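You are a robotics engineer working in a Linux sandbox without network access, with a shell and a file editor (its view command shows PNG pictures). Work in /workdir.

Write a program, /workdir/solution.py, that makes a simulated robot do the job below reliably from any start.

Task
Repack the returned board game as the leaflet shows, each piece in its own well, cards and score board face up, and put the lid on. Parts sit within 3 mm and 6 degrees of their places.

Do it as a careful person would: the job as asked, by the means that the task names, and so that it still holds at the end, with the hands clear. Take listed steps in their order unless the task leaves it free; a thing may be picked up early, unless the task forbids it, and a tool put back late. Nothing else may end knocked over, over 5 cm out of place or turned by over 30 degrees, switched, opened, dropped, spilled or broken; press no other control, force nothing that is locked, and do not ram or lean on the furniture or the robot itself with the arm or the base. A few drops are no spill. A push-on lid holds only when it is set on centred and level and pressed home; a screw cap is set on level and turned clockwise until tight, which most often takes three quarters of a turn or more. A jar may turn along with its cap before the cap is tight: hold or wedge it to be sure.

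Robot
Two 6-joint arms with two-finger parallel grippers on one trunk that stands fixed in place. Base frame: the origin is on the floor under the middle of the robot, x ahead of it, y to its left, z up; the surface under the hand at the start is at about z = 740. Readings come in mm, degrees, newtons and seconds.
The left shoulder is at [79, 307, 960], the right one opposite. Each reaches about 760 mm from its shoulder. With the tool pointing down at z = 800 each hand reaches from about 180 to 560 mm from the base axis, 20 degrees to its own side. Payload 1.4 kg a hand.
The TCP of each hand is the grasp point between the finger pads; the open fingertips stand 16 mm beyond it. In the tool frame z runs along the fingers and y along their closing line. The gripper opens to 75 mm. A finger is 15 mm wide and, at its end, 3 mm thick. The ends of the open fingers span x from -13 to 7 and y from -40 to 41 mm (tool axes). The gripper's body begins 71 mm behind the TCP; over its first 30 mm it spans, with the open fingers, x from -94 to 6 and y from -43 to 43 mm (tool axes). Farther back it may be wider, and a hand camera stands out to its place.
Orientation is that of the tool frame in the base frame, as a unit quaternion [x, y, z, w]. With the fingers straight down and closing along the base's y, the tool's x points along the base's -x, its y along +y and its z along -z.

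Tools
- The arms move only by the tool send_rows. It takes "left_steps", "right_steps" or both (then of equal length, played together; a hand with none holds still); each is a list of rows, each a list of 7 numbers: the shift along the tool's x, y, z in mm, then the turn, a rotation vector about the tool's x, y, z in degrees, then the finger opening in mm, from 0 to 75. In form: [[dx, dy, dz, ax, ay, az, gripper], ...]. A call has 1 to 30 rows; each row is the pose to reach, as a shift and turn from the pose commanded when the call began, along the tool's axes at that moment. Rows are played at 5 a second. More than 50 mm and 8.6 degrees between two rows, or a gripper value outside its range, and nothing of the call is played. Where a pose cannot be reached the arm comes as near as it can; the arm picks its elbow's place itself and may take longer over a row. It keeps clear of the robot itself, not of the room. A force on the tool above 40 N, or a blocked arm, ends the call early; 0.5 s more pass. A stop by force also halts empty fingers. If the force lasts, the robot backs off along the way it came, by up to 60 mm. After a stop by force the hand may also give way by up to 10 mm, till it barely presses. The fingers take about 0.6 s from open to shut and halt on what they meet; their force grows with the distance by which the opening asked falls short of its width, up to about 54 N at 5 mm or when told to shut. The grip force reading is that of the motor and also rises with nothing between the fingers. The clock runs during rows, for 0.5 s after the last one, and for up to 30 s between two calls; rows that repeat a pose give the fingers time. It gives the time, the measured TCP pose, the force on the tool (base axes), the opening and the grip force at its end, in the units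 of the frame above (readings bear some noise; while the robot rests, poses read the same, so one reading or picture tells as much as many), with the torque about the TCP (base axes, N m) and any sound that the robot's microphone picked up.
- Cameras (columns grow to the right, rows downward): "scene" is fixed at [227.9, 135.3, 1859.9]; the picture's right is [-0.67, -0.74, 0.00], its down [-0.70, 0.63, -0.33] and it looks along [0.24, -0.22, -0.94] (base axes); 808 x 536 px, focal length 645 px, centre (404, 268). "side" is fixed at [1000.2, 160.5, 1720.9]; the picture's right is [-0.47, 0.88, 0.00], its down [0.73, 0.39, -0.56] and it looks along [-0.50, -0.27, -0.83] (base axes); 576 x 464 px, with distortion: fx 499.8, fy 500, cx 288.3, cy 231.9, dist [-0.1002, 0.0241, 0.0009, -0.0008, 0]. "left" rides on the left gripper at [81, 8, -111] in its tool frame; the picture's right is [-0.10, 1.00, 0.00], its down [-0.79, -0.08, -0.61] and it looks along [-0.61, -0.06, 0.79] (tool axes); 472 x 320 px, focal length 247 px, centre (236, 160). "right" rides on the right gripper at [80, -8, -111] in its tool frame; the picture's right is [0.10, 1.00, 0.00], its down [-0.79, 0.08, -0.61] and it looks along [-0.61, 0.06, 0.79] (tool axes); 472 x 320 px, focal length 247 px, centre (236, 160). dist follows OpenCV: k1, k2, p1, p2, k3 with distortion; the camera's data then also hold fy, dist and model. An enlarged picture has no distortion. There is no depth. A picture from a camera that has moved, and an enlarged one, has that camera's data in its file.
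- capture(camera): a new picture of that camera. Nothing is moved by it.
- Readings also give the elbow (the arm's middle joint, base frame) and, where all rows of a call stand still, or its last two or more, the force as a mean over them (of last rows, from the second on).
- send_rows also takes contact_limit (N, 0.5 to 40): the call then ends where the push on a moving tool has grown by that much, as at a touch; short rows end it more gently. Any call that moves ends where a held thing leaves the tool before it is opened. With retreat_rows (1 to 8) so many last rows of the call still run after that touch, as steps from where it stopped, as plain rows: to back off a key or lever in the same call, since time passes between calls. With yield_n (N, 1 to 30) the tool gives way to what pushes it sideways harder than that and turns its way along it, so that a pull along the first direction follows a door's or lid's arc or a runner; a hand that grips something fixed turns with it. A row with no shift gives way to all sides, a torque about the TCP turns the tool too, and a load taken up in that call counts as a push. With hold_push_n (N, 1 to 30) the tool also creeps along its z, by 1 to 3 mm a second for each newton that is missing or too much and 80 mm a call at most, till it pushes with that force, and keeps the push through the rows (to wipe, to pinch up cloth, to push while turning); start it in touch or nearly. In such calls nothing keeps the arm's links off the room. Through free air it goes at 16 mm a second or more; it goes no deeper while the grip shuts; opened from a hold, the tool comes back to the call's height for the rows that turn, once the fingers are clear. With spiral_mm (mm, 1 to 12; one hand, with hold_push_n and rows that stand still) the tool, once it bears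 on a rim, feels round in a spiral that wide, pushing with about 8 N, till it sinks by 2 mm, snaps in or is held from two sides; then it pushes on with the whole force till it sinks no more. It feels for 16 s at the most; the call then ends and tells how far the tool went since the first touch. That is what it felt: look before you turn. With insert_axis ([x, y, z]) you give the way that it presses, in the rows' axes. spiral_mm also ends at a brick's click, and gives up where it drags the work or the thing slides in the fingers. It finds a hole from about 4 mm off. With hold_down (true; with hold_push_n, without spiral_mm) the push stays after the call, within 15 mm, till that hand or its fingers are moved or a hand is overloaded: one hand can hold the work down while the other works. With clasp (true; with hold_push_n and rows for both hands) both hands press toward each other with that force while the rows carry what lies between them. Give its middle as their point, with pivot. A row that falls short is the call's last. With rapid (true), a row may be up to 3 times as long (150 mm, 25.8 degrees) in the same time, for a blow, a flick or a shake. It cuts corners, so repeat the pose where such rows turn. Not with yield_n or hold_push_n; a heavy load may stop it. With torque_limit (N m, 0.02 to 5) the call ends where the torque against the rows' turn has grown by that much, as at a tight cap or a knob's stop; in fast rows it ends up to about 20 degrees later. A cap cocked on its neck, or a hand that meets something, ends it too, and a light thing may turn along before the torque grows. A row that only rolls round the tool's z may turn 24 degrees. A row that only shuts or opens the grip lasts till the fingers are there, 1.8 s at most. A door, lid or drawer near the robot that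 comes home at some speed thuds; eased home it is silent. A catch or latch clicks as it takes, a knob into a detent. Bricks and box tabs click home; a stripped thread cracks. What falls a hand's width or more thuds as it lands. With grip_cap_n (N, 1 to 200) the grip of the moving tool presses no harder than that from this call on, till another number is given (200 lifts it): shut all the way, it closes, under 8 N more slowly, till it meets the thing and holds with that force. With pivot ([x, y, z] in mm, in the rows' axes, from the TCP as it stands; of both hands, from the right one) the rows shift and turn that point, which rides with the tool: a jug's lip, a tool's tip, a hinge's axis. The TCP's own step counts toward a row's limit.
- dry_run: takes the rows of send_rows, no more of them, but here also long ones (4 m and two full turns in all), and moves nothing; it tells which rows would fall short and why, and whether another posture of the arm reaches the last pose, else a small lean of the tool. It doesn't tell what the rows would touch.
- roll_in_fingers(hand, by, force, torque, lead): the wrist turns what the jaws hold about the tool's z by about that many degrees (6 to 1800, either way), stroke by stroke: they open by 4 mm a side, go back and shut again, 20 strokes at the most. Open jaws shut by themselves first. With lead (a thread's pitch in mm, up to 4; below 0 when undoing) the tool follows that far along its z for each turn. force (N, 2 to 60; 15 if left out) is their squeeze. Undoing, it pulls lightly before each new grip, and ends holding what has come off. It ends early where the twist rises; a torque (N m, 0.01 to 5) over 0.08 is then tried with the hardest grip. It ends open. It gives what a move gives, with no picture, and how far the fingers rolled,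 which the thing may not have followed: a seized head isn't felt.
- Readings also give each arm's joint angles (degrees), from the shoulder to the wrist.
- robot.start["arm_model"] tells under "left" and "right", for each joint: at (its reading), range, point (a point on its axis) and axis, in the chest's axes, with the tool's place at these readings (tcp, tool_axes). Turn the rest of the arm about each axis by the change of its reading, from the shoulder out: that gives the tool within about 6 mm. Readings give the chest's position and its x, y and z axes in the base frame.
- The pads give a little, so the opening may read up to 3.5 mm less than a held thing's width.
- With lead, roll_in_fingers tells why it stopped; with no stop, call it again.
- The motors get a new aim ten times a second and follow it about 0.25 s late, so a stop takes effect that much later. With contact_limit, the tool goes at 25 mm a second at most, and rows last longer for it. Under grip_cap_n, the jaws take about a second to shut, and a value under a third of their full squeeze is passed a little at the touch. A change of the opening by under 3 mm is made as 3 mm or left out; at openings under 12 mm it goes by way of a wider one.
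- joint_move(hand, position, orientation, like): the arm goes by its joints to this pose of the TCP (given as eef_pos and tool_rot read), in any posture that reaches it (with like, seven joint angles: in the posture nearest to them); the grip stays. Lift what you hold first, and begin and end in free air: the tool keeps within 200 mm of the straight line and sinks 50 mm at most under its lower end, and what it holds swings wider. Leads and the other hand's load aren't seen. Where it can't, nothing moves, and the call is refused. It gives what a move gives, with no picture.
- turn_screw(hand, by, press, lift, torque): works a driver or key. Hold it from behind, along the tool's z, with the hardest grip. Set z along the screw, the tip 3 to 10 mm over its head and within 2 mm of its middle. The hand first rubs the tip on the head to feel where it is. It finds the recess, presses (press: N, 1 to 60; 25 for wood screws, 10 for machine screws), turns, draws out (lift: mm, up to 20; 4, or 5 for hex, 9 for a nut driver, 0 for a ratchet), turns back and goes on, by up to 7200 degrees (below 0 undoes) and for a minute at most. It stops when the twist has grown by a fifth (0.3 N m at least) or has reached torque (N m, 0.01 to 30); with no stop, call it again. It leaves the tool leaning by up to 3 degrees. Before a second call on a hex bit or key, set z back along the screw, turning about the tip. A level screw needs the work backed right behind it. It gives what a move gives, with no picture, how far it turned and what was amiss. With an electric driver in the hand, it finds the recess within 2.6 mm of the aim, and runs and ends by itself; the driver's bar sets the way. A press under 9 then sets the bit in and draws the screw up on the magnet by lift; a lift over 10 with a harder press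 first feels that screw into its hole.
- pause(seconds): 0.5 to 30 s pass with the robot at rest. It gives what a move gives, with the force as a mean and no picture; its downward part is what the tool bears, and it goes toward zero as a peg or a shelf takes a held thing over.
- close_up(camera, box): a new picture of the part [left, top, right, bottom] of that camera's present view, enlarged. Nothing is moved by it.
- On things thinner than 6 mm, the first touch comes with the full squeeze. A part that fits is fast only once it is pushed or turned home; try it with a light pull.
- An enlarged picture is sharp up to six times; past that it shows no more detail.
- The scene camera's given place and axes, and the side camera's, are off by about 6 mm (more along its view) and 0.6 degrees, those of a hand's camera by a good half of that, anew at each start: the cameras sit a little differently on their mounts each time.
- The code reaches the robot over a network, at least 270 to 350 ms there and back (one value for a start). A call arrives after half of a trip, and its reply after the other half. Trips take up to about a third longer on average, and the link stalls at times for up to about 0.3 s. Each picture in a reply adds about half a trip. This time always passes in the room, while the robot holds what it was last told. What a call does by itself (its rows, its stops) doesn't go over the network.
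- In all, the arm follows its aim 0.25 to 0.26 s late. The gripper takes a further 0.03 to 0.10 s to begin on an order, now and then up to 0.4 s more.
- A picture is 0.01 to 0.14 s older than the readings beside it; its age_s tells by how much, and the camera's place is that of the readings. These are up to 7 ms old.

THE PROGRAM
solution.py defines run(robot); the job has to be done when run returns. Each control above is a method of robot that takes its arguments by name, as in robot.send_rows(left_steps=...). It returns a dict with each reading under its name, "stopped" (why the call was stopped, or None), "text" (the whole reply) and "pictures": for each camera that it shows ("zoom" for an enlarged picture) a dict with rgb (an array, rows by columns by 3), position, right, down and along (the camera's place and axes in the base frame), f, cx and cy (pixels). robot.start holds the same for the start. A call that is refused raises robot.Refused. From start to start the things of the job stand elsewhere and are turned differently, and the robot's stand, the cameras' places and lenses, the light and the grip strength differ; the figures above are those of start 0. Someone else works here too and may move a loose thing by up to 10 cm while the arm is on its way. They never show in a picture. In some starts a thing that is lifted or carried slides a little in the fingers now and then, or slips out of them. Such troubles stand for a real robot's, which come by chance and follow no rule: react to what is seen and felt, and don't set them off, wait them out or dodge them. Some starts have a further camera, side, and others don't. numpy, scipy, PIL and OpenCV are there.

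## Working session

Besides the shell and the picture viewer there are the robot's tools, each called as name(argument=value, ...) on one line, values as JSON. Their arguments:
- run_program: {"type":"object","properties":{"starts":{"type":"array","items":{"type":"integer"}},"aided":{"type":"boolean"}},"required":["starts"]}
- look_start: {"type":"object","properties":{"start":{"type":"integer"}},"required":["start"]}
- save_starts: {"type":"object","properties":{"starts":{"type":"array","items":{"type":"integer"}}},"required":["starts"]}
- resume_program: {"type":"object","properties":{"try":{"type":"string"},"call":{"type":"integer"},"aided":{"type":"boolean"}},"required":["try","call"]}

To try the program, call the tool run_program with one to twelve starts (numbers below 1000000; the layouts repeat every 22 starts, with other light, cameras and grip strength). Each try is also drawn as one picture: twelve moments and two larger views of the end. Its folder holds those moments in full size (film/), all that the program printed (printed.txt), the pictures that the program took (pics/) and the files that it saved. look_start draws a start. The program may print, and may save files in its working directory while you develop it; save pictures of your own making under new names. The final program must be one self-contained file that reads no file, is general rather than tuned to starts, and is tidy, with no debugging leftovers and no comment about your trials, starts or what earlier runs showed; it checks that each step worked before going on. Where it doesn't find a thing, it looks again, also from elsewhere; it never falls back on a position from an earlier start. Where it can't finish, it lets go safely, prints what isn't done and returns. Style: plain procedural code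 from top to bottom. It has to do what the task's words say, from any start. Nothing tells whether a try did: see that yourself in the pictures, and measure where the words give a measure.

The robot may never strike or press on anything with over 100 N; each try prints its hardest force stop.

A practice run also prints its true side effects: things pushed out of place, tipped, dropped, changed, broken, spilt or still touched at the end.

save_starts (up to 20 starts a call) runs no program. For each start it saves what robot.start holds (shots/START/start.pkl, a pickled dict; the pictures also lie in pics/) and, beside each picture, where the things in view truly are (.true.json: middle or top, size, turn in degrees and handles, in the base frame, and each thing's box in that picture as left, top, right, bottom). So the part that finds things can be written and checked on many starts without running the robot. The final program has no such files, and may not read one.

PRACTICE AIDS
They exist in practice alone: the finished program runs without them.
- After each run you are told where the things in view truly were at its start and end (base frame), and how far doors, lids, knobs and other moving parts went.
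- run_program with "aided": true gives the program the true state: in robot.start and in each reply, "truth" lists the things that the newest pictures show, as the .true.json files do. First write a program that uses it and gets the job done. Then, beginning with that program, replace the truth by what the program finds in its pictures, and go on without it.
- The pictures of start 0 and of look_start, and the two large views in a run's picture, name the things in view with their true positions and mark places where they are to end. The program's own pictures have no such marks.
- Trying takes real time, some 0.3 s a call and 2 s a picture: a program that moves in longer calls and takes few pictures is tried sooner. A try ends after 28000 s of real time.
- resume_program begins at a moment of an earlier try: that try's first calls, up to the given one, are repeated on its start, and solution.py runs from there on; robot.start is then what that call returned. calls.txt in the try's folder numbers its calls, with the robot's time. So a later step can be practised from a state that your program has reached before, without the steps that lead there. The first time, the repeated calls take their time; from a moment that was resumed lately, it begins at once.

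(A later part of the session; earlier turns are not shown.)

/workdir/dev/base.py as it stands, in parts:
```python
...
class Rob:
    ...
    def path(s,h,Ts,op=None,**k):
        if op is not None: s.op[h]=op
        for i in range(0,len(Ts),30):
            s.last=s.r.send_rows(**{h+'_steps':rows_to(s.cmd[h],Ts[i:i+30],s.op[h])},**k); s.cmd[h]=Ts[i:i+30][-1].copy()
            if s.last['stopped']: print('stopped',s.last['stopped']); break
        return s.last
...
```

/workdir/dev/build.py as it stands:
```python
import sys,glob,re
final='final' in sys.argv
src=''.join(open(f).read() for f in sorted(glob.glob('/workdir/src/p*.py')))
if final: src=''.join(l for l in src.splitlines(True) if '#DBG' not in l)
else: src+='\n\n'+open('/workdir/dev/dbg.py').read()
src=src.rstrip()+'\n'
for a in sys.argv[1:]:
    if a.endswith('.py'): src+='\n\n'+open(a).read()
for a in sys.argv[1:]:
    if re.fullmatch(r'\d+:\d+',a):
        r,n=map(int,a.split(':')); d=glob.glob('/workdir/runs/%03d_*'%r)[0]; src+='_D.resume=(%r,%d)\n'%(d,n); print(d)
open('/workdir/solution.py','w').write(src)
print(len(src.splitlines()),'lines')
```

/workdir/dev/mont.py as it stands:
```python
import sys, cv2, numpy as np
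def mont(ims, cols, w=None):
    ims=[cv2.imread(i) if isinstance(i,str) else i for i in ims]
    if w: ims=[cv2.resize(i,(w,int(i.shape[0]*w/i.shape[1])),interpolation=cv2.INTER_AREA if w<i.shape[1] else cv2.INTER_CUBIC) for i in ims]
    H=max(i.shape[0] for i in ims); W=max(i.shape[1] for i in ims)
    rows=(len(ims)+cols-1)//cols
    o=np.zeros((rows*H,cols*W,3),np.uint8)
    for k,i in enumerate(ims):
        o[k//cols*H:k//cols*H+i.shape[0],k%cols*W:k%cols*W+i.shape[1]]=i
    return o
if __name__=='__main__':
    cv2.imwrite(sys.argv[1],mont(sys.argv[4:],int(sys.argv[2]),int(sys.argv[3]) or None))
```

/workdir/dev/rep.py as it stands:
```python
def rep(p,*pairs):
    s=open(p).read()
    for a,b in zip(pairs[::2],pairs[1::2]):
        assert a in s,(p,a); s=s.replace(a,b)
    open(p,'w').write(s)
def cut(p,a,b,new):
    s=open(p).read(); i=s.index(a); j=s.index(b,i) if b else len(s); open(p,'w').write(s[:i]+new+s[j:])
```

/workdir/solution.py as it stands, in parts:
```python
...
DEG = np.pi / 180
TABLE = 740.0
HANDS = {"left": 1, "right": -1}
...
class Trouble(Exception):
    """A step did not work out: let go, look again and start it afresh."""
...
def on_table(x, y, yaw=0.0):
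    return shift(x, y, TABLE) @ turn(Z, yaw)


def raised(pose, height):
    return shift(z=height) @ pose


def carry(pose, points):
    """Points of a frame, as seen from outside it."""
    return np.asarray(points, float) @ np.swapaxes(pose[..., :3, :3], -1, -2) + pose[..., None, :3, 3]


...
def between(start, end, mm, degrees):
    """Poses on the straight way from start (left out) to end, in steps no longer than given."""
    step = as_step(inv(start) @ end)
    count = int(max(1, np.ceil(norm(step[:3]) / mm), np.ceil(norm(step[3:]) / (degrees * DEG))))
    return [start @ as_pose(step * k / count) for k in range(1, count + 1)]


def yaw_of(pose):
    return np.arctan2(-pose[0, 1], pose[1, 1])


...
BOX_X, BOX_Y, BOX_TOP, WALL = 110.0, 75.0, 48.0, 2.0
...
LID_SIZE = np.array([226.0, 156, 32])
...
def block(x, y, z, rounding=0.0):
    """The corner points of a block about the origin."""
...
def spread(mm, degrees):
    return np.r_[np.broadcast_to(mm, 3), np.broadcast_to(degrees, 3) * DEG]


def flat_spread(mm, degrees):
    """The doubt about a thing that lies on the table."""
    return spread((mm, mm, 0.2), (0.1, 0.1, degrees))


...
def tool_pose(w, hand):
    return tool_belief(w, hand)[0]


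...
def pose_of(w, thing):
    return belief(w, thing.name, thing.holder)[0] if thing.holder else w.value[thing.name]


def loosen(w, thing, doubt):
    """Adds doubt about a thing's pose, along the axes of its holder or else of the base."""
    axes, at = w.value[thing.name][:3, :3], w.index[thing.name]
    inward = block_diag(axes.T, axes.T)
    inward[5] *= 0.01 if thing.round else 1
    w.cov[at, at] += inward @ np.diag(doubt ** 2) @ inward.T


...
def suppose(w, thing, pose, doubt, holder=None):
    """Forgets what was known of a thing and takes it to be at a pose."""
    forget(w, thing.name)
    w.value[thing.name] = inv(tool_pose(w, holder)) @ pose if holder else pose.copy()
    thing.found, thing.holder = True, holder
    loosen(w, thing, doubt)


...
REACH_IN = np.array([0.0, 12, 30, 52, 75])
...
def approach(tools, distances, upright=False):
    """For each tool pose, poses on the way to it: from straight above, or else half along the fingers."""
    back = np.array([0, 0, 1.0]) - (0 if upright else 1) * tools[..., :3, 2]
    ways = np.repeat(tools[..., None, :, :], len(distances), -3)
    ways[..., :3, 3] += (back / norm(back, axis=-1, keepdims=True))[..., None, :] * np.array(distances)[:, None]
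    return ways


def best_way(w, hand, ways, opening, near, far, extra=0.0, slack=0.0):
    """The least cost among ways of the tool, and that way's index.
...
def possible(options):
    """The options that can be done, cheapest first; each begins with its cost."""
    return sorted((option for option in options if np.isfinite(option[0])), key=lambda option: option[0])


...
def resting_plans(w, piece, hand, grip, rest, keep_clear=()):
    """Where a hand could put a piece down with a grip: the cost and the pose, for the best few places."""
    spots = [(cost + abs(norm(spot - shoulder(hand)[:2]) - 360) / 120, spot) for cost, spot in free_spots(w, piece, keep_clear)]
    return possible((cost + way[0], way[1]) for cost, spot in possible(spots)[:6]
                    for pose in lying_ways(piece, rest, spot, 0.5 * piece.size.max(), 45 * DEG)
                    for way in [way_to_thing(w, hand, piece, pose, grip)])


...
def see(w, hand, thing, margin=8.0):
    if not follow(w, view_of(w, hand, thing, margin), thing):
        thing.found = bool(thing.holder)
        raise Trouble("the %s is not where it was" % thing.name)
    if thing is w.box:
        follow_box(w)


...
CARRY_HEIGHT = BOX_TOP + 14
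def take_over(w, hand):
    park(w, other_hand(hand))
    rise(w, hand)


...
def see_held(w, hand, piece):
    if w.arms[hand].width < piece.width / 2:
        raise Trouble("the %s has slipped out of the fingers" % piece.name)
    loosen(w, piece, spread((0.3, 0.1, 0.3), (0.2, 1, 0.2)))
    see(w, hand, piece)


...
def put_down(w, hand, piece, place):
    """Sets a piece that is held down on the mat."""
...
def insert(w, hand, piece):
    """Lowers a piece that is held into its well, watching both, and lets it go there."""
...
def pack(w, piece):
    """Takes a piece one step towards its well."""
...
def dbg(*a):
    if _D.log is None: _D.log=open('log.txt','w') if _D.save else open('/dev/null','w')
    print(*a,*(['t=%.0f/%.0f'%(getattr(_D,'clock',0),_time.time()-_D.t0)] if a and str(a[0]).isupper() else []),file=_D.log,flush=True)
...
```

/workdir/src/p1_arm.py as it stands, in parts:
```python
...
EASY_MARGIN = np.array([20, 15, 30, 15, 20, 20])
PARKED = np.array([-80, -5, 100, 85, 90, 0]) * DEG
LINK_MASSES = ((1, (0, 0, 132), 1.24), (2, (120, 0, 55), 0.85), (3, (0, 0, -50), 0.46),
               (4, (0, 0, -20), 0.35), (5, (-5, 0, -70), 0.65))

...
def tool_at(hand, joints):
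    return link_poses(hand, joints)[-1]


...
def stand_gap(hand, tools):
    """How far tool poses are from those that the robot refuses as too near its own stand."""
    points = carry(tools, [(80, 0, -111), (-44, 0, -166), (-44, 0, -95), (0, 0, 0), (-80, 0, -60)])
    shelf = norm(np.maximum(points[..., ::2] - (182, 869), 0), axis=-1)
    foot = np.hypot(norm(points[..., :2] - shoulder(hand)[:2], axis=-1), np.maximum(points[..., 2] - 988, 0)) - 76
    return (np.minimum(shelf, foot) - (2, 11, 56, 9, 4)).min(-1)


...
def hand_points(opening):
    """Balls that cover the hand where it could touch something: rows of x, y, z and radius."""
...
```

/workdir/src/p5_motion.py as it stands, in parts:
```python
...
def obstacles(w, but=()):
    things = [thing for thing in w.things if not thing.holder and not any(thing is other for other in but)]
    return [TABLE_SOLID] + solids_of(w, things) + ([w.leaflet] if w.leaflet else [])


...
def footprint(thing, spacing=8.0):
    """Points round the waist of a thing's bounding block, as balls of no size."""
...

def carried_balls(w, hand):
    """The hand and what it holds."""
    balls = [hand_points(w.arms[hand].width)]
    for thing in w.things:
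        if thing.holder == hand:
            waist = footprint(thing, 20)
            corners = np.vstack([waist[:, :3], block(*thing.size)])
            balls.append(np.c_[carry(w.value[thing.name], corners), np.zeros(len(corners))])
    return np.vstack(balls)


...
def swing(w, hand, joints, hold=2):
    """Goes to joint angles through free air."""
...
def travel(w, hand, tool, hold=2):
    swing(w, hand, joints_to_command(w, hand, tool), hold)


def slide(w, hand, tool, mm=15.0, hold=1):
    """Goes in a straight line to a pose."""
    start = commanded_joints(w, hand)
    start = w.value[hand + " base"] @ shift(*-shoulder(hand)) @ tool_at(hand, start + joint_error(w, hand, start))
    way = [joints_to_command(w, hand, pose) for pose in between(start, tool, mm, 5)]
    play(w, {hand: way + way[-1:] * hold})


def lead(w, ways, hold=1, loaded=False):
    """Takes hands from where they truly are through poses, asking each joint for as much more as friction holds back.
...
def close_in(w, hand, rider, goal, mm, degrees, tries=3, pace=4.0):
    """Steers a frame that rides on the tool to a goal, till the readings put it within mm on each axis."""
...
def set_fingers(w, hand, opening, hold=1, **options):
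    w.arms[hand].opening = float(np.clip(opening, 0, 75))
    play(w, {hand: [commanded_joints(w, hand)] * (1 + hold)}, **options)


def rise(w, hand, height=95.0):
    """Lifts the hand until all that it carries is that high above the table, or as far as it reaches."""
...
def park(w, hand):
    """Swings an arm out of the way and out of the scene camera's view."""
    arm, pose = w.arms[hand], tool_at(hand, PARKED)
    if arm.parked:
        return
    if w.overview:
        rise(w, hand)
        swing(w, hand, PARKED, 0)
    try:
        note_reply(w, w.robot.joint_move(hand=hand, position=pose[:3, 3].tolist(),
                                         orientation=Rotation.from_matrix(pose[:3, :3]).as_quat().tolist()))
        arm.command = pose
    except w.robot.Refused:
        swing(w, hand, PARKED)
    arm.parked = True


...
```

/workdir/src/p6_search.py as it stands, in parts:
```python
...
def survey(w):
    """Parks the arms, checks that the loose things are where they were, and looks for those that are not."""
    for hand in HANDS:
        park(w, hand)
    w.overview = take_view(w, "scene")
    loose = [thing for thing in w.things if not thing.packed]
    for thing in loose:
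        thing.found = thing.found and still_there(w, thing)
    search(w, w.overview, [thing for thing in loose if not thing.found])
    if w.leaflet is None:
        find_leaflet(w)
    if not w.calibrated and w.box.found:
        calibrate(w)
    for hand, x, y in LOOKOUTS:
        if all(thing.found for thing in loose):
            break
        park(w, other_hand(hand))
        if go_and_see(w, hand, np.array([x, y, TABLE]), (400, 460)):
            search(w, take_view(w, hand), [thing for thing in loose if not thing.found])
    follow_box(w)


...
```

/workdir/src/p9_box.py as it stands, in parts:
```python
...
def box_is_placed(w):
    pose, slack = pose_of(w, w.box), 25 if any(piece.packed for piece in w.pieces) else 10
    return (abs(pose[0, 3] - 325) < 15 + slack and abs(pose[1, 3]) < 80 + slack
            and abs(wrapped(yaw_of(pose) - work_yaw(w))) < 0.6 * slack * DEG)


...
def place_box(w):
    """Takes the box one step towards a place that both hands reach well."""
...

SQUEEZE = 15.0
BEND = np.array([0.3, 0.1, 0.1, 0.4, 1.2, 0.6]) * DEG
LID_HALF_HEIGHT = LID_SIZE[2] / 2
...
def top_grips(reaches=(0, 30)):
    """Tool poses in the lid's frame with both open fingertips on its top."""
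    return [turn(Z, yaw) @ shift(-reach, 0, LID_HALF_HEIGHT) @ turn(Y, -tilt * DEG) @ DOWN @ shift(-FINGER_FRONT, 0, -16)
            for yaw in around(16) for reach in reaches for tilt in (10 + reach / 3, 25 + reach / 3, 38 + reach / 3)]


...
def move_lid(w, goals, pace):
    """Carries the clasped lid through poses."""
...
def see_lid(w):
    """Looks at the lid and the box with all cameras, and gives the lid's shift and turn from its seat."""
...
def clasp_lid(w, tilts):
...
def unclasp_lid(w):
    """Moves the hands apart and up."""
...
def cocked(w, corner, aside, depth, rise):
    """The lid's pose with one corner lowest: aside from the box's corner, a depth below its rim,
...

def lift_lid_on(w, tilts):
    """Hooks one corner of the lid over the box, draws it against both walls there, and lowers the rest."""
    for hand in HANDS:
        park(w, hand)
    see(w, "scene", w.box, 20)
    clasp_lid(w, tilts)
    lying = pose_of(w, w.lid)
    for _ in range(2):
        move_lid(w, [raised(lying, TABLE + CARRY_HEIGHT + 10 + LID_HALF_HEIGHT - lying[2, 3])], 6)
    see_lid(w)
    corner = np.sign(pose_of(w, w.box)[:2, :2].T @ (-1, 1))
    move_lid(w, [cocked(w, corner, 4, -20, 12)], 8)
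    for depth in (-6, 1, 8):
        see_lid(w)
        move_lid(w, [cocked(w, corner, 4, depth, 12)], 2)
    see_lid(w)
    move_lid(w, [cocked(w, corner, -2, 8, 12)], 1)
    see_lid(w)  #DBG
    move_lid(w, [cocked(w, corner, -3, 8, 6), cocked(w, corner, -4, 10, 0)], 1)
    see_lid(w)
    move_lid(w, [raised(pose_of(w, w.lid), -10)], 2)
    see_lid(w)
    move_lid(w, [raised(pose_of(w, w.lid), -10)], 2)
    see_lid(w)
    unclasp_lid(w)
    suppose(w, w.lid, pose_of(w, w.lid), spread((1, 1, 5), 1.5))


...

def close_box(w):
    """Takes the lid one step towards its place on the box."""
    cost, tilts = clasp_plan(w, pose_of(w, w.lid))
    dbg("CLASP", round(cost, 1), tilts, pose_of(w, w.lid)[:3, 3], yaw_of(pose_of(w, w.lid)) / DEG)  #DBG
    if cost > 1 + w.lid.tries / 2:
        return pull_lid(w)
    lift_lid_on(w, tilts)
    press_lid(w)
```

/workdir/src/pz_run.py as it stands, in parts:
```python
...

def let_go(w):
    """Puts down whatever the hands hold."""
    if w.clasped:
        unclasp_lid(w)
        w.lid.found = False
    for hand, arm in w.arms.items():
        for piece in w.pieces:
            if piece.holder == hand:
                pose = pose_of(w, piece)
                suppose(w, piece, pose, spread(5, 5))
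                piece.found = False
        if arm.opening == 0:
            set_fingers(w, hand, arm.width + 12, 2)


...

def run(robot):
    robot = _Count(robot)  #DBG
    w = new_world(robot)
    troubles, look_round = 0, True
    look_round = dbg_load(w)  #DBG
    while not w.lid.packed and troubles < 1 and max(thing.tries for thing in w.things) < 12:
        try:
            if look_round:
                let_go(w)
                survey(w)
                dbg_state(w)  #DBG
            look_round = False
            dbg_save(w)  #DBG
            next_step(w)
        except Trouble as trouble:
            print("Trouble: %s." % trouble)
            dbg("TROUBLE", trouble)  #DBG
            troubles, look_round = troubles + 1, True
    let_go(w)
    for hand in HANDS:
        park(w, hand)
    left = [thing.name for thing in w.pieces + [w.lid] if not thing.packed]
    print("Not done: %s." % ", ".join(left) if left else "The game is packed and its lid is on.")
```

View /workdir/runs/029_start0/film.png

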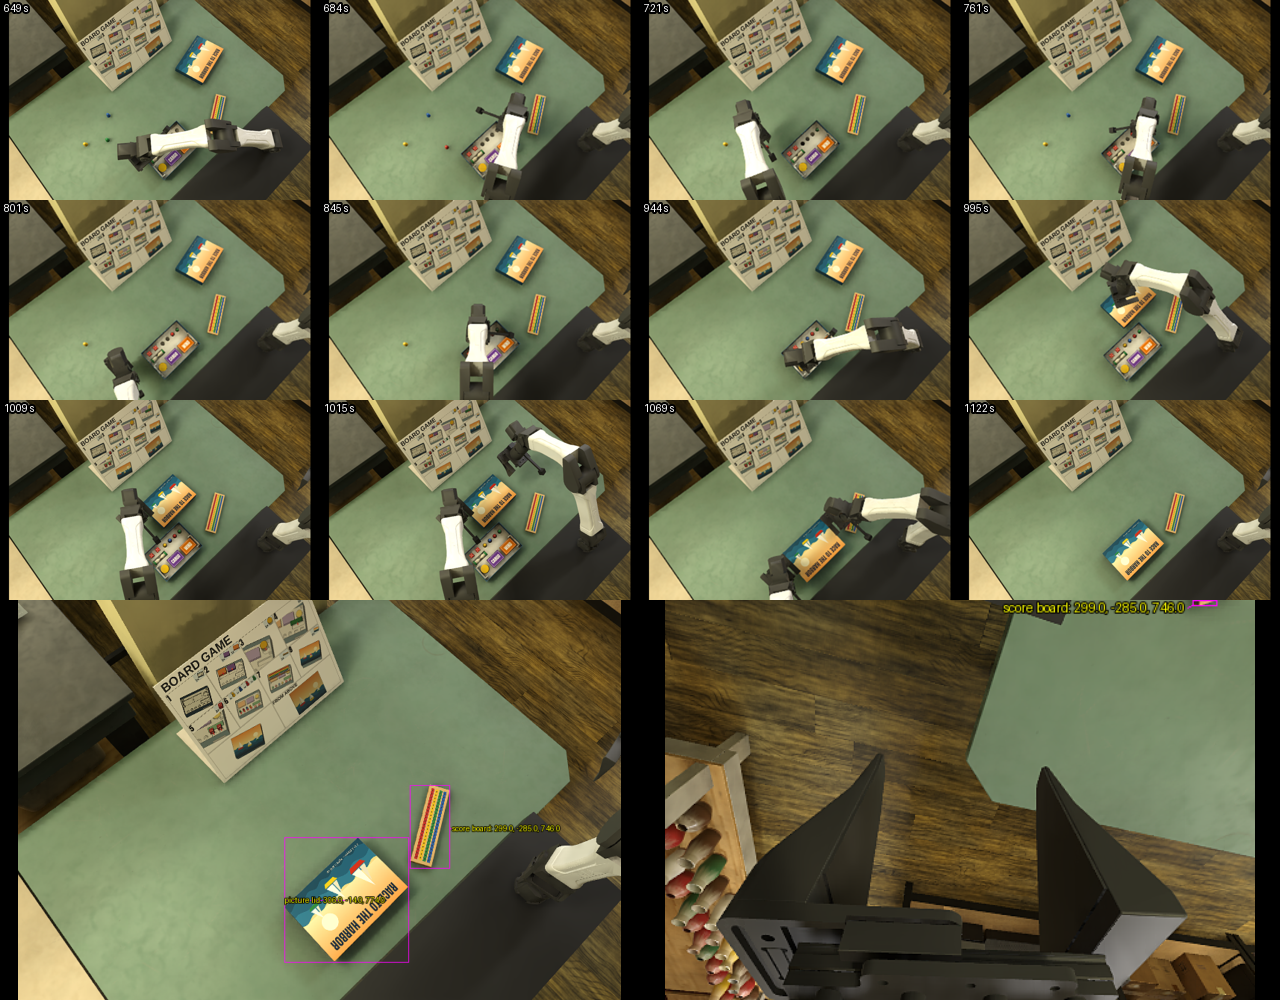

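```bash
cd /workdir; python - <<'E'
import sys; sys.path.insert(0,'/workdir/dev')
from rep import *
cut('src/p9_box.py','def lift_lid_on(','def close_box(','''def hook_lid_on(w, aside):
    """Hooks one corner of the lid over the box, draws it against both walls there, and lowers the rest."""
    corner = np.sign(pose_of(w, w.box)[:2, :2].T @ (-1, 1))
    move_lid(w, [cocked(w, corner, aside, -20, COCK)], 8)
    for depth in (-6, 1, 8):
        see_lid(w)
        move_lid(w, [cocked(w, corner, aside, depth, COCK)], 2)
    see_lid(w)
    loosen(w, w.box, flat_spread(4, 1))
    move_lid(w, [cocked(w, corner, -2, 8, COCK), cocked(w, corner, -3, 8, COCK / 2), cocked(w, corner, -4, 11, 0)], 1)
    for _ in range(3):
        see_lid(w)
        height, lean = lid_height(w)
        if height < 5 or height + 100 * lean > LID_SIZE[2] - WALL - 2:
            break
        lid = pose_of(w, w.lid)
        move_lid(w, [on_table(*lid[:2, 3], yaw_of(lid)) @ raised(w.lid.seat, max(height - 12, 1))], 2)
    return height < 15


def lid_height(w):
    """How high the lid is above its seat, and how far it leans."""
    lid = pose_of(w, w.lid)
    return lid[2, 3] - TABLE - w.lid.seat[2, 3], np.arccos(min(lid[2, 2], 1))


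def lift_lid_on(w, tilts):
    """Lifts the lid between both hands and sets it on the box; if it does not go on, it is laid down again."""
    for hand in HANDS:
        park(w, hand)
    see(w, "scene", w.box, 20)
    clasp_lid(w, tilts)
    lying = pose_of(w, w.lid)
    lifted = raised(lying, TABLE + CARRY_HEIGHT + 10 + LID_HALF_HEIGHT - lying[2, 3])
    for _ in range(2):
        move_lid(w, [lifted], 6)
    see_lid(w)
    if not hook_lid_on(w, 3 + w.lid.tries / 2):
        move_lid(w, [raised(pose_of(w, w.lid), lifted[2, 3] - pose_of(w, w.lid)[2, 3]), lifted, raised(lying, 8)], 6)
        see_lid(w)
        move_lid(w, [raised(lying, -1)], 2)
        raise Trouble("the lid does not go over the box")
    unclasp_lid(w)
    suppose(w, w.lid, pose_of(w, w.lid), spread((1, 1, 5), 1.5))


def press_lid(w):
    """Presses the lid home with two fingertips, and looks whether it is."""
    lid = pose_of(w, w.lid)
    plans = [(*best_way(w, hand, approach(lid @ np.array(top_grips([0])), REACH_IN), 75, [], obstacles(w, w.things)), hand)
             for hand in HANDS]
    _, k, hand = min(plans)
    grip = top_grips([0])[k]
    take_over(w, hand)
    travel(w, hand, approach(lid @ grip, REACH_IN)[-1])
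    see(w, hand, w.lid)
    lid = pose_of(w, w.lid)
    home = on_table(*lid[:2, 3], yaw_of(lid)) @ w.lid.seat
    close_in(w, hand, np.eye(4), raised(lid @ grip, 2), 2, 2, pace=8)
    tool = tool_pose(w, hand)
    lead(w, {hand: between(tool, raised(home @ grip, -10), 2, 2)}, 4)
    dbg("PRESS", w.arms[hand].force, (tool - tool_pose(w, hand))[:3, 3])  #DBG
    slide(w, hand, approach(tool, REACH_IN)[-1], 8)
    suppose(w, w.lid, home, spread((2, 2, 4), 1.5))
    see(w, hand, w.lid)
    park(w, hand)
    see(w, "scene", w.lid, 20)
    height, lean = lid_height(w)
    dbg("HOME", height, lean / DEG)  #DBG
    w.lid.packed = abs(height) < 2.5 and lean < 1.2 * DEG


''')
rep('src/p9_box.py','''SQUEEZE = 15.0
''','''SQUEEZE, COCK = 15.0, 12.0
''')
rep('src/p5_motion.py','''    if w.overview:
        rise(w, hand)
        swing(w, hand, PARKED, 0)
''','''    if w.overview:
        rise(w, hand)
        if held_by(w, hand):
            return swing(w, hand, WAITING)
        swing(w, hand, PARKED, 0)
''','''def carried_balls(w, hand):
    """The hand and what it holds."""
    balls = [hand_points(w.arms[hand].width)]
    for thing in w.things:
        if thing.holder == hand:
            waist = footprint(thing, 20)
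            corners = np.vstack([waist[:, :3], block(*thing.size)])
            balls.append(np.c_[carry(w.value[thing.name], corners), np.zeros(len(corners))])
    return np.vstack(balls)
''','''def held_by(w, hand):
    return next((piece for piece in w.pieces if piece.holder == hand), None)


def carried_balls(w, hand):
    """The hand and what it holds."""
    balls, piece = hand_points(w.arms[hand].width), held_by(w, hand)
    if piece:
        corners = np.vstack([footprint(piece, 20)[:, :3], block(*piece.size)])
        balls = np.vstack([balls, np.c_[carry(w.value[piece.name], corners), np.zeros(len(corners))]])
    return balls
''','''"""Swings an arm out of the way and out of the scene camera's view."""''','''"""Swings an arm out of the way and out of the scene camera's view; what it holds stays over the mat."""''')
rep('src/p1_arm.py','''PARKED = np.array([-80, -5, 100, 85, 90, 0]) * DEG
''','''PARKED = np.array([-80, -5, 100, 85, 90, 0]) * DEG
WAITING = np.array([-25, 15, 108, 57, 90, 0]) * DEG
''')
rep('src/p6_search.py','''    loose = [thing for thing in w.things if not thing.packed]
''','''    loose = [thing for thing in w.things if not thing.packed and not thing.holder]
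''')
cut('src/pz_run.py','def let_go(','def run(','''def free_hands(w):
    """Opens the hands, unless they still hold a piece."""
    if w.clasped:
        unclasp_lid(w)
        w.lid.found = False
    for hand, arm in w.arms.items():
        if arm.opening == 0:
            set_fingers(w, hand, 0, 2)
        piece = held_by(w, hand)
        if piece and arm.width < piece.width / 2:
            suppose(w, piece, pose_of(w, piece), spread(5, 5))
            piece.found = False
        if arm.opening == 0 and not held_by(w, hand):
            set_fingers(w, hand, arm.width + 10, 2)


def lay_down(w, piece):
    """Puts a piece back on the mat, to grip it afresh."""
    hand = piece.holder
    see_held(w, hand, piece)
    grip = inv(w.value[piece.name]), piece.width
    plans = possible(plan for rest in piece.rests for plan in resting_plans(w, piece, hand, grip, rest))
    if not plans:
        raise Trouble("there is no place to put the %s down" % piece.name)
    put_down(w, hand, piece, plans[0][1])


def next_step(w):
    """Does the first thing that is still to do."""
    for piece in w.pieces:
        if piece.holder:
            return lay_down(w, piece)
    missing = [thing.name for thing in w.things if not thing.found]
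    if missing:
        raise Trouble("not found: " + ", ".join(missing))
    if not box_is_placed(w):
        w.box.tries += 1
        return place_box(w)
    for piece in w.pieces:
        if not piece.packed:
            piece.tries += 1
            return pack(w, piece)
    w.lid.tries += 1
    close_box(w)


''')
rep('src/pz_run.py','''                let_go(w)
''','''                free_hands(w)
''','''    let_go(w)
''','''    free_hands(w)
''','''troubles < 1''','''troubles < 5''','''            troubles, look_round = troubles + 1, True
''','''            troubles, look_round = troubles + 1, True
            troubles += 9 * ("not found" in str(trouble))  #DBG
''')
E
python dev/build.py; python - <<'E'
import sys; sys.path.insert(0,'/workdir')
from solution import *
for h in HANDS: print(tool_at(h,WAITING)[:3].round(2), stand_gap(h,tool_at(h,WAITING)))
E
```

```text
2157 lines
[[ -0.91  -0.42  -0.   316.01]
 [ -0.42   0.91  -0.   419.38]
 [  0.     0.    -1.   891.59]] 125.00569118648843
[[  -0.91    0.42   -0.    316.01]
 [   0.42    0.91    0.   -419.38]
 [   0.      0.     -1.    891.59]] 125.00569118648843
```

run_program(starts=[1,2,3,4])

```text
start 1: the program ran to its end; ended at 469 s after 260 calls; force stops 0; side effects: none; picture: runs/030_start1/film.png
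truly, at the start (base frame, mm): blue game box middle [589.0, -66.0, 764.0], turned 178.0 degrees; game pawn middle [493.0, 323.0, 756.0], turned -146.0 degrees; game pawn middle [466.0, 66.0, 756.0], turned -167.0 degrees; game pawn middle [551.0, 193.0, 756.0], turned -96.0 degrees; game pawn middle [425.0, 7.0, 756.0], turned 152.0 degrees; game die middle [361.0, -154.0, 749.0], turned -4.0 degrees; game die middle [425.0, -74.0, 749.0], turned -136.0 degrees; sand timer middle [475.0, 167.0, 775.0], turned -161.0 degrees; token tub middle [576.0, 67.0, 753.0], turned 150.0 degrees; card pack middle [542.0, 437.0, 749.0], turned -44.0 degrees; card pack middle [428.0, 227.0, 749.0], turned -173.0 degrees; score board middle [455.0, -330.0, 746.0], turned 73.0 degrees; picture lid middle [681.0, -441.0, 756.0], turned -60.0 degrees
truly, at the end (base frame, mm): blue game box middle [320.0, -38.0, 764.0], turned -91.0 degrees; game pawn middle [493.0, 323.0, 756.0], turned -146.0 degrees; game pawn middle [466.0, 66.0, 756.0], turned -167.0 degrees; game pawn middle [551.0, 193.0, 756.0], turned -96.0 degrees; game pawn middle [408.0, 398.0, 756.0], turned 94.0 degrees; game die middle [372.0, -238.0, 749.0], turned 0.0 degrees; game die middle [411.0, -197.0, 749.0], turned 91.0 degrees; sand timer middle [414.0, 199.0, 751.0], turned 121.0 degrees; token tub middle [349.0, -115.0, 759.0], turned 62.0 degrees; card pack middle [351.0, 27.0, 763.0], turned -91.0 degrees; card pack middle [351.0, -52.0, 763.0], turned 89.0 degrees; score board middle [455.0, -330.0, 746.0], turned 73.0 degrees; picture lid middle [681.0, -441.0, 756.0], turned -60.0 degrees
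Trouble: not found: timer.
Not done: timer, first die, second die, green pawn, red pawn, blue pawn, yellow pawn, score board, lid.

start 2: the program ran to its end; ended at 350 s after 194 calls; force stops 0; side effects: game cards orange is still touched; picture: runs/030_start2/film.png
truly, at the start (base frame, mm): blue game box middle [590.0, -19.0, 764.0], turned 9.0 degrees; game pawn middle [365.0, -33.0, 756.0], turned -90.0 degrees; game pawn middle [364.0, 92.0, 756.0], turned -20.0 degrees; game pawn middle [487.0, 165.0, 756.0], turned -88.0 degrees; game pawn middle [548.0, 345.0, 756.0], turned -122.0 degrees; game die middle [366.0, 153.0, 749.0], turned 139.0 degrees; game die middle [601.0, 190.0, 749.0], turned -24.0 degrees; sand timer middle [640.0, 142.0, 775.0], turned 146.0 degrees; token tub middle [403.0, -158.0, 753.0], turned 50.0 degrees; card pack middle [585.0, 291.0, 749.0], turned -2.0 degrees; card pack middle [283.0, 330.0, 749.0], turned 130.0 degrees; score board middle [360.0, -309.0, 746.0], turned 92.0 degrees; picture lid middle [577.0, -255.0, 756.0], turned -77.0 degrees
truly, at the end (base frame, mm): blue game box middle [307.0, 18.0, 764.0], turned -97.0 degrees; game pawn middle [398.0, 240.0, 756.0], turned -134.0 degrees; game pawn middle [396.0, 359.0, 756.0], turned -20.0 degrees; game pawn middle [487.0, 165.0, 756.0], turned -88.0 degrees; game pawn middle [548.0, 345.0, 756.0], turned -122.0 degrees; game die middle [366.0, 153.0, 749.0], turned 139.0 degrees; game die middle [601.0, 190.0, 749.0], turned -24.0 degrees; sand timer middle [640.0, 142.0, 775.0], turned 146.0 degrees; token tub middle [403.0, -158.0, 753.0], turned 50.0 degrees; card pack middle [315.0, 424.0, 880.0], turned 16.0 degrees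; card pack middle [283.0, 330.0, 749.0], turned 130.0 degrees; score board middle [360.0, -309.0, 746.0], turned 92.0 degrees; picture lid middle [577.0, -255.0, 756.0], turned -77.0 degrees
Trouble: the orange cards or the box is lost from sight.
Trouble: the orange cards is not where it was.
Trouble: the orange cards is not where it was.
Trouble: there is no place to put the orange cards down.
Trouble: there is no place to put the orange cards down.
Not done: orange cards, purple cards, tub, timer, first die, second die, green pawn, red pawn, blue pawn, yellow pawn, score board, lid.

start 3: the program ran to its end; ended at 601 s after 343 calls; force stops 0; side effects: none; picture: runs/030_start3/film.png
truly, at the start (base frame, mm): blue game box middle [338.0, -15.0, 764.0], turned -162.0 degrees; game pawn middle [341.0, 225.0, 756.0], turned 65.0 degrees; game pawn middle [588.0, 23.0, 756.0], turned -6.0 degrees; game pawn middle [435.0, 197.0, 756.0], turned 122.0 degrees; game pawn middle [492.0, 369.0, 756.0], turned 156.0 degrees; game die middle [558.0, 286.0, 749.0], turned 107.0 degrees; game die middle [483.0, 273.0, 749.0], turned 56.0 degrees; sand timer middle [292.0, 355.0, 775.0], turned -19.0 degrees; token tub middle [614.0, 321.0, 753.0], turned 31.0 degrees; card pack middle [656.0, 28.0, 749.0], turned 31.0 degrees; card pack middle [502.0, 445.0, 749.0], turned -164.0 degrees; score board middle [278.0, -187.0, 746.0], turned 172.0 degrees; picture lid middle [571.0, -168.0, 756.0], turned -87.0 degrees
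truly, at the end (base frame, mm): blue game box middle [309.0, 0.0, 764.0], turned -92.0 degrees; game pawn middle [341.0, 225.0, 756.0], turned 65.0 degrees; game pawn middle [416.0, 316.0, 756.0], turned 24.0 degrees; game pawn middle [435.0, 197.0, 756.0], turned 122.0 degrees; game pawn middle [492.0, 369.0, 756.0], turned 156.0 degrees; game die middle [258.0, -45.0, 765.0], turned -1.0 degrees; game die middle [483.0, 273.0, 749.0], turned 56.0 degrees; sand timer middle [291.0, -62.0, 761.0], turned 178.0 degrees; token tub middle [339.0, -78.0, 759.0], turned -90.0 degrees; card pack middle [343.0, 64.0, 763.0], turned 88.0 degrees; card pack middle [340.0, -15.0, 763.0], turned 89.0 degrees; score board middle [278.0, -187.0, 746.0], turned 172.0 degrees; picture lid middle [571.0, -168.0, 756.0], turned -87.0 degrees
Trouble: the first die has not settled in its well.
Trouble: not found: first die.
Not done: first die, second die, green pawn, red pawn, blue pawn, yellow pawn, score board, lid.

start 4: the program ran to its end; ended at 461 s after 247 calls; force stops 0; side effects: none; picture: runs/030_start4/film.png
truly, at the start (base frame, mm): blue game box middle [462.0, -142.0, 764.0], turned -175.0 degrees; game pawn middle [605.0, 222.0, 756.0], turned -88.0 degrees; game pawn middle [470.0, 172.0, 756.0], turned 140.0 degrees; game pawn middle [552.0, 95.0, 756.0], turned 69.0 degrees; game pawn middle [525.0, 182.0, 756.0], turned 174.0 degrees; game die middle [679.0, -136.0, 749.0], turned -84.0 degrees; game die middle [629.0, -34.0, 749.0], turned 159.0 degrees; sand timer middle [428.0, 38.0, 775.0], turned 66.0 degrees; token tub middle [291.0, -64.0, 753.0], turned 128.0 degrees; card pack middle [514.0, 288.0, 749.0], turned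 63.0 degrees; card pack middle [335.0, 261.0, 749.0], turned -159.0 degrees; score board middle [392.0, -364.0, 746.0], turned -50.0 degrees; picture lid middle [594.0, -375.0, 756.0], turned -80.0 degrees
truly, at the end (base frame, mm): blue game box middle [314.0, -76.0, 764.0], turned -89.0 degrees; game pawn middle [605.0, 222.0, 756.0], turned -88.0 degrees; game pawn middle [470.0, 172.0, 756.0], turned 140.0 degrees; game pawn middle [552.0, 95.0, 756.0], turned 69.0 degrees; game pawn middle [525.0, 182.0, 756.0], turned 174.0 degrees; game die middle [679.0, -136.0, 749.0], turned -84.0 degrees; game die middle [629.0, -34.0, 749.0], turned 159.0 degrees; sand timer middle [378.0, 126.0, 751.0], turned 31.0 degrees; token tub middle [346.0, -155.0, 759.0], turned 20.0 degrees; card pack middle [346.0, -11.0, 763.0], turned -89.0 degrees; card pack middle [347.0, -91.0, 763.0], turned 91.0 degrees; score board middle [392.0, -364.0, 746.0], turned -50.0 degrees; picture lid middle [594.0, -375.0, 756.0], turned -80.0 degrees
Trouble: a move ended early: right hand out of reach, approached as far as the arm can.
Trouble: not found: timer.
Not done: timer, first die, second die, green pawn, red pawn, blue pawn, yellow pawn, score board, lid.
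```

```bash
cd /workdir; cat > dev/log.sh <<'E'
# usage: log.sh run[_start] [grep -v pattern]
r=${1%%_*}; s=${1#*_}; [ "$s" = "$1" ] && s='*'
f=$(ls -d /workdir/runs/$(printf %03d $r)_start$s | head -1)/log.txt
sed -n '/^leaflet\|^== state/,$p' $f | grep -v '^search\|^    [a-z]\|^left off\|^right off\|^leaflet' | grep -v "${2:-@@@}" | sed 's/  */ /g; s/\[ /[/g; s/ \]/]/g; s/\([0-9]\.[0-9][0-9]\)[0-9]*/\1/g' | cut -c1-150
E
sh dev/log.sh 30_1 | tail -22; echo; sh dev/log.sh 30_2 | sed -n '/^PACK orange/,$p' | head -40; echo; sh dev/log.sh 30_3 | tail -24; echo;  sh dev/log.sh 30_4 | tail -22
```

```text
 look [-0.61 0.8 1.25] [-1.52 -1.42 -14.01] [-0.6 0.2 4.2]
 fit 118 left box f333 n301 share 0.93 step [2.3 -0.81 0.5] [-0.22 -0.12 0.45] chi 3.7 
 fit 119 left box f783 n73 share 0.88 step [-0.01 -0.22 -0.19] [-0. 0.06 0.02] chi 1.4 
 fit 120 left tub f783 n107 share 0.93 step [-2.23 0.37 0.47] [0.67 -0.82 -0.15] chi 2.1 
SEAT tub True [-0.34 -2.21 0.46] [0.81 0.67 -0.] t=414/191
== state 235
PACK timer inf None None t=414/191
STAGE timer 1.4 left [410. 200. 751.] t=414/195
 again timer 0.87 [1.83 -0.92 0. -0.07 -0.02 0.]
 fit 121 left timer f870 n142 share 0.77 step [2.34 -0.86 -0.31] [-0.26 0.2 0.02] chi 1.5 
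 fit 122 left timer f1298 n138 share 0.99 step [-0.33 -0.37 -0.14] [0.26 -0.16 -0.13] chi 2.1 
 fit 123 left timer f1065 n119 share 1.00 step [0.03 -0.74 0.06] [0. -0.04 -0.07] chi 0.8 
 grip error [0.06 -0.63 0. 0.48 0.83 0.01]
 width 20.9 21
 fit 124 left timer f1067 n86 share 1.00 step [-0.05 0. 0.88] [-0.2 -0.26 0.] chi 0.9 
 fit 125 left timer f1060 n86 share 1.00 step [-0.29 -0.21 -0.03] [-0.08 0.13 0.08] chi 0.7 
 touch 8.12 7.10 [-5.8 1. 8.4]
 touch 3.5 0.47 [-2.8 -1.4 9.8]
 again timer 0.54 [0. 7.51 -2.01 -35. 0. 0.]
 fit 126 left timer f584 n198 share 0.37 step [-5.23 -1.09 1.5] [-0.23 -0.05 -4.97] chi 1.6 REJECT
== state 257
TROUBLE not found: timer t=461/212

PACK orange cards 1.0 left 20.0 t=242/112
 again orange cards 0.89 [4.69 -4.39 0.03 -0.06 -0.05 1.85]
 fit 58 left orange cards f543 n257 share 0.99 step [1.95 -3.97 1.83] [-0.01 -0.23 -0.17] chi 1.4 
 fit 59 left orange cards f675 n227 share 0.93 step [0.19 -0.54 0.07] [-0.06 -0.13 -0.01] chi 0.9 
 fit 60 left orange cards f658 n218 share 0.81 step [0.37 -0.61 0.09] [-0.04 -0.06 -0.04] chi 0.9 
 grip error [-0.23 -0.48 1.14 -0.51 0.05 -0.54]
 width 44.3 45
 fit 61 left orange cards f661 n183 share 0.82 step [-1.56 -0.06 -0.35] [0.24 0.36 0.45] chi 1.7 
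 fit 62 left orange cards f655 n183 share 0.80 step [0. 0.22 0.16] [0.02 0.01 0.03] chi 0.5 
 fit 63 left box f343 n382 share 0.96 step [1.03 -0.96 -0.25] [-0.1 -0.3 -0.13] chi 1.7 
 fit 64 left box f336 n371 share 0.97 step [0.33 -0.54 -0.7] [0.04 -0.15 -0.09] chi 1.7 
 fit 65 left orange cards f653 n136 share 0.13 step [0.08 0.36 0.11] [1.13 0.02 -0.11] chi 1.6 REJECT
 fit 66 left orange cards f653 n123 share 0.72 step [-0.05 1.87 0.94] [12.57 -0.32 -0.58] chi 1.7 
 fit 67 left orange cards f521 n104 share 0.62 step [0.04 -0.02 0.62] [-1.07 -0.29 0.36] chi 3.1 
 fit 68 left box f521 n250 share 0.92 step [0.57 0.76 -0.49] [0.2 -0.13 0.05] chi 1.4 
 look [-1.01 -0.38 0.18] [0.31 -0.08 2.88] [-4.9 1.7 1.6]
 fit 69 left orange cards f517 n68 share 0.29 step [0.03 -0. 0.06] [0.33 0.07 0.01] chi 0.5 REJECT
 fit 70 left orange cards f517 n90 share 0.43 step [-0.7 -4.8 4.18] [2.77 -0.5 -2.9] chi 3.1 REJECT
 fit 71 left orange cards f517 n89 share 0.66 step [2.84 -10.71 15.92] [2.13 -0.29 -0.13] chi 3.4 
 fit 72 left box f517 n141 share 0.96 step [-0.37 -0.12 -0.59] [-0. 0.02 -0.12] chi 1.3 
 look [-1.13 2.05 0.29] [9.88 3.19 11.92] [-2.1 1.9 7.1]
 play left t=281 err [2.23 -7.97 8.64] F [-3.3, 4.7, 23.7] 
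 play left t=283 err [2.28 -9.54 8.51] F [-6.0, 5.3, 16.2] 
 play left t=284 err [4.92 -10.75 9.61] F [-3.2, 3.7, 21.8] 
 fit 73 left orange cards f595 n90 share 0.00 step [-0.1 -0.72 1.69] [-1.44 -1.25 0.41] chi 8.9 REJECT
 fit 74 left orange cards f595 n102 share 0.65 step [-0.08 -9.91 0.09] [-2.48 -2.51 3.31] chi 3.7 
 fit 75 left box f595 n120 share 0.94 step [-0.76 1.47 -3.07] [0.53 -0.13 -0.08] chi 4.7 
 look [0.62 -5.48 2.59] [18.32 3.16 12.98] [-3.2 3.7 21.8]
 play left t=290 err [6.17 -18.27 9.45] F [-4.2, 0.1, 15.3] 
 play left t=292 err [5.92 -18.55 9.42] F [0.2, -2.1, 14.9] 
 fit 76 left orange cards f630 n101 share 0.56 step [-0.01 -0.78 0.87] [-0.6 0.47 0.03] chi 4.6 
 fit 77 left box f630 n115 share 0.00 step [-0.53 2.82 -1.56] [0.32 -0.37 -0.62] chi 7.4 REJECT
 fit 78 left box f630 n119 share 0.84 step [-1.23 3.44 -1.63] [0.25 -0.44 -1.82] chi 3.9 
 look [0.2 -5.37 1.41] [17.19 3.53 13.84] [0.2 -2.1 14.9]
 fit 79 left orange cards f627 n102 share 0.57 step [-0.17 -0.47 0.82] [-0.35 0.19 0.12] chi 4.0 
 fit 80 left box f627 n119 share 0.00 step [0.58 4.53 -1.74] [0.36 -0.16 -0.7] chi 8.8 REJECT
 fit 81 left box f627 n122 share 0.96 step [0.24 5.11 -1.78] [0.26 0.01 -1.28] chi 2.9 
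 look [-0.01 -5.09 0.63] [19.17 2.74 14.31] [-3.6 -0.1 12.8]
 play left t=305 err [4.8 -23.33 13.98] F [-3.6, -0.2, 22.2] 
 play left t=309 err [2.56 -22.06 13.64] F [-3.7, 2.0, 26.3] 

 fit 142 left box f295 n313 share 0.79 step [-0.53 -0.58 0.63] [0.02 -0.06 -0.1] chi 1.5 
 fit 143 left first die f1324 n60 share 0.98 step [-0.59 -0.05 -3.68] [0.39 -2.36 0.1] chi 4.2 
 fit 144 left first die f766 n61 share 1.00 step [0.15 -0.18 -3.37] [0.48 0.93 -0.06] chi 2.5 
 fit 145 left box f766 n104 share 0.83 step [-0.9 -1.01 1.21] [-0.06 -0.05 -0.04] chi 2.6 
 look [0.69 0.8 1.37] [-0.2 1.17 -3.28] [7. -6.9 -3.1]
 fit 146 left first die f784 n61 share 0.90 step [-0.02 -0.04 -1.51] [0.21 0.25 0.11] chi 1.4 
 fit 147 left box f784 n107 share 0.83 step [-0.81 -0.41 0.62] [0.03 -0.03 -0.05] chi 2.1 
 look [0.86 1.11 1.49] [-0.09 1.04 1.59] [4.8 -4.2 -3.1]
 fit 148 left first die f791 n61 share 0.85 step [0.05 -0.04 -0.99] [0.24 0.02 0.1] chi 1.1 
 fit 149 left box f791 n108 share 0.82 step [-0.14 -0.36 0.33] [-0.01 -0.11 -0.02] chi 1.3 
 look [1.17 1.2 1.64] [-0.16 0.28 1.75] [7.2 -6.3 -3.7]
 fit 150 left first die f797 n34 share 1.00 step [0.02 0.03 -0.64] [0.12 -0.13 0.04] chi 0.8 
 fit 151 left box f797 n94 share 0.80 step [-0.31 0.38 0.43] [0.09 -0.02 -0.06] chi 1.4 
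 look [0.88 0.78 1.69] [1.94 1.63 -4.36] [0. -0.2 3.1]
 fit 152 left first die f799 n63 share 0.98 step [-0.09 -0.05 -0.63] [-0.51 0.05 0.03] chi 1.0 
 fit 153 left box f799 n105 share 0.84 step [-0.29 0.12 0.52] [0.05 -0.03 -0.] chi 1.3 
 look [0.3 0.86 1.78] [0.38 -0.1 -7.02] [7.7 -6.8 0.]
 fit 154 left box f326 n360 share 0.83 step [-0.92 -0.43 -0.11] [0.04 0.07 0.] chi 1.3 
 fit 155 left box f1309 n58 share 0.72 step [-0.1 -0.19 0.26] [-0.04 0.03 0.06] chi 1.3 
 fit 156 left first die f1309 n105 share 0.35 step [0.18 0.03 0.24] [-0.15 0.15 0.51] chi 0.5 REJECT
SEAT first die False [-0. 0. 0.] [-0. 0. 0.] t=523/231
TROUBLE the first die has not settled in its well t=523/231
== state 341
TROUBLE not found: first die t=595/258

 look [0.45 -0.66 -0.63] [0.99 -1.76 -15.16] [-3.8 -1.6 5.7]
 fit 115 right box f298 n361 share 0.94 step [0.08 -0.51 0.52] [-0.01 0.05 -0.06] chi 1.6 
 fit 116 right box f841 n88 share 0.99 step [0.09 0.05 -0.06] [0.02 -0.02 -0.04] chi 0.6 
 fit 117 right tub f841 n89 share 0.94 step [-1.44 -0.7 0.24] [-1.09 -0.12 -0.11] chi 1.7 
SEAT tub True [0.7 -1.43 0.22] [0.12 -1.08 0.] t=400/179
== state 221
PACK timer inf None None t=400/179
STAGE timer 1.8 left [370. 120. 751.] t=400/185
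 again timer 0.87 [0.92 0. 0.01 -0.04 0.08 0.]
 fit 118 left timer f855 n143 share 0.96 step [0.94 -0.37 0.16] [-0.1 -0.06 -0.01] chi 0.4 
 fit 119 left timer f1289 n138 share 0.96 step [-0.72 -1.58 0.2] [0.13 -0.19 -0.15] chi 2.1 
 fit 120 left timer f1039 n113 share 1.00 step [-0.93 -0.8 0.14] [-0.02 0.05 -0.1] chi 1.1 
 grip error [-0.32 -0.92 -1.15 0.53 0.77 -0.41]
 width 20.7 21
 fit 121 left timer f1036 n85 share 1.00 step [-0.03 0.06 0.29] [-0.29 -0.15 0.] chi 0.4 
 fit 122 left timer f1034 n86 share 1.00 step [-0.05 0.06 0.05] [-0.06 -0.04 0.02] chi 0.2 
 touch 6.80 5.49 [-2.6 1.9 6.5]
 touch 3.5 0.77 [-4.8 1.6 10.1]
 again timer 0.44 [0. 0. 0. 10. -0. -0.]
 fit 123 left timer f596 n166 share 0.54 step [0.25 0.32 -0.22] [0.07 0.09 -8.6] chi 1.8 REJECT
== state 244
TROUBLE not found: timer t=452/204
```

```bash
cd /workdir; r=runs/030_start; python dev/mont.py v/a.png 4 440 ${r}1/dbg/0125.jpg ${r}1/dbg/0126.jpg ${r}4/dbg/0122.jpg ${r}4/dbg/0123.jpg ${r}2/dbg/0062.jpg ${r}2/dbg/0065.jpg ${r}2/dbg/0066.jpg ${r}2/dbg/0067.jpg ${r}2/dbg/0069.jpg ${r}2/dbg/0071.jpg ${r}3/dbg/0140.jpg ${r}3/dbg/0143.jpg ${r}3/dbg/0148.jpg ${r}3/dbg/0152.jpg ${r}3/dbg/0154.jpg ${r}3/dbg/0156.jpg; sh dev/log.sh 30_3 | sed -n '/^PACK first die/,$p' | head -14;  sh dev/log.sh 30_4 | grep -B6 "TROUBLE a move"
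```

```text
PACK first die 0.3 left 10.0 t=466/205
 again first die 0.79 [2.09 1.72 0. -0.01 0. -1.85]
 fit 135 left first die f945 n146 share 0.98 step [1.4 2.28 0.32] [-0.02 -0.22 0.14] chi 0.9 
 fit 136 left first die f1294 n145 share 1.00 step [-0.5 -1.11 -0.47] [-0.01 0.08 -0.1] chi 1.1 
 fit 137 left first die f1180 n146 share 1.00 step [-0.31 -0.02 -0.45] [0.07 0.06 -0.02] chi 0.6 
 grip error [-0.86 -0.28 0.11 -0.05 0.42 -0.52]
 width 17.3 18
 fit 138 left first die f1196 n67 share 1.00 step [-0.14 0.48 -0.44] [0.16 -0.11 0.09] chi 0.7 
 fit 139 left first die f1201 n69 share 0.19 step [-0.6 0.06 0.16] [0.04 1.3 -0.04] chi 1.9 REJECT
 fit 140 left first die f1201 n59 share 0.75 step [1.37 -0.09 0.28] [0.68 -20. 0.08] chi 2.5 
 fit 141 left box f336 n453 share 0.80 step [-1.45 0.28 -0.93] [0.09 0.22 0.09] chi 2.0 
 fit 142 left box f295 n313 share 0.79 step [-0.53 -0.58 0.63] [0.02 -0.06 -0.1] chi 1.5 
 fit 143 left first die f1324 n60 share 0.98 step [-0.59 -0.05 -3.68] [0.39 -2.36 0.1] chi 4.2 
 fit 144 left first die f766 n61 share 1.00 step [0.15 -0.18 -3.37] [0.48 0.93 -0.06] chi 2.5 
```

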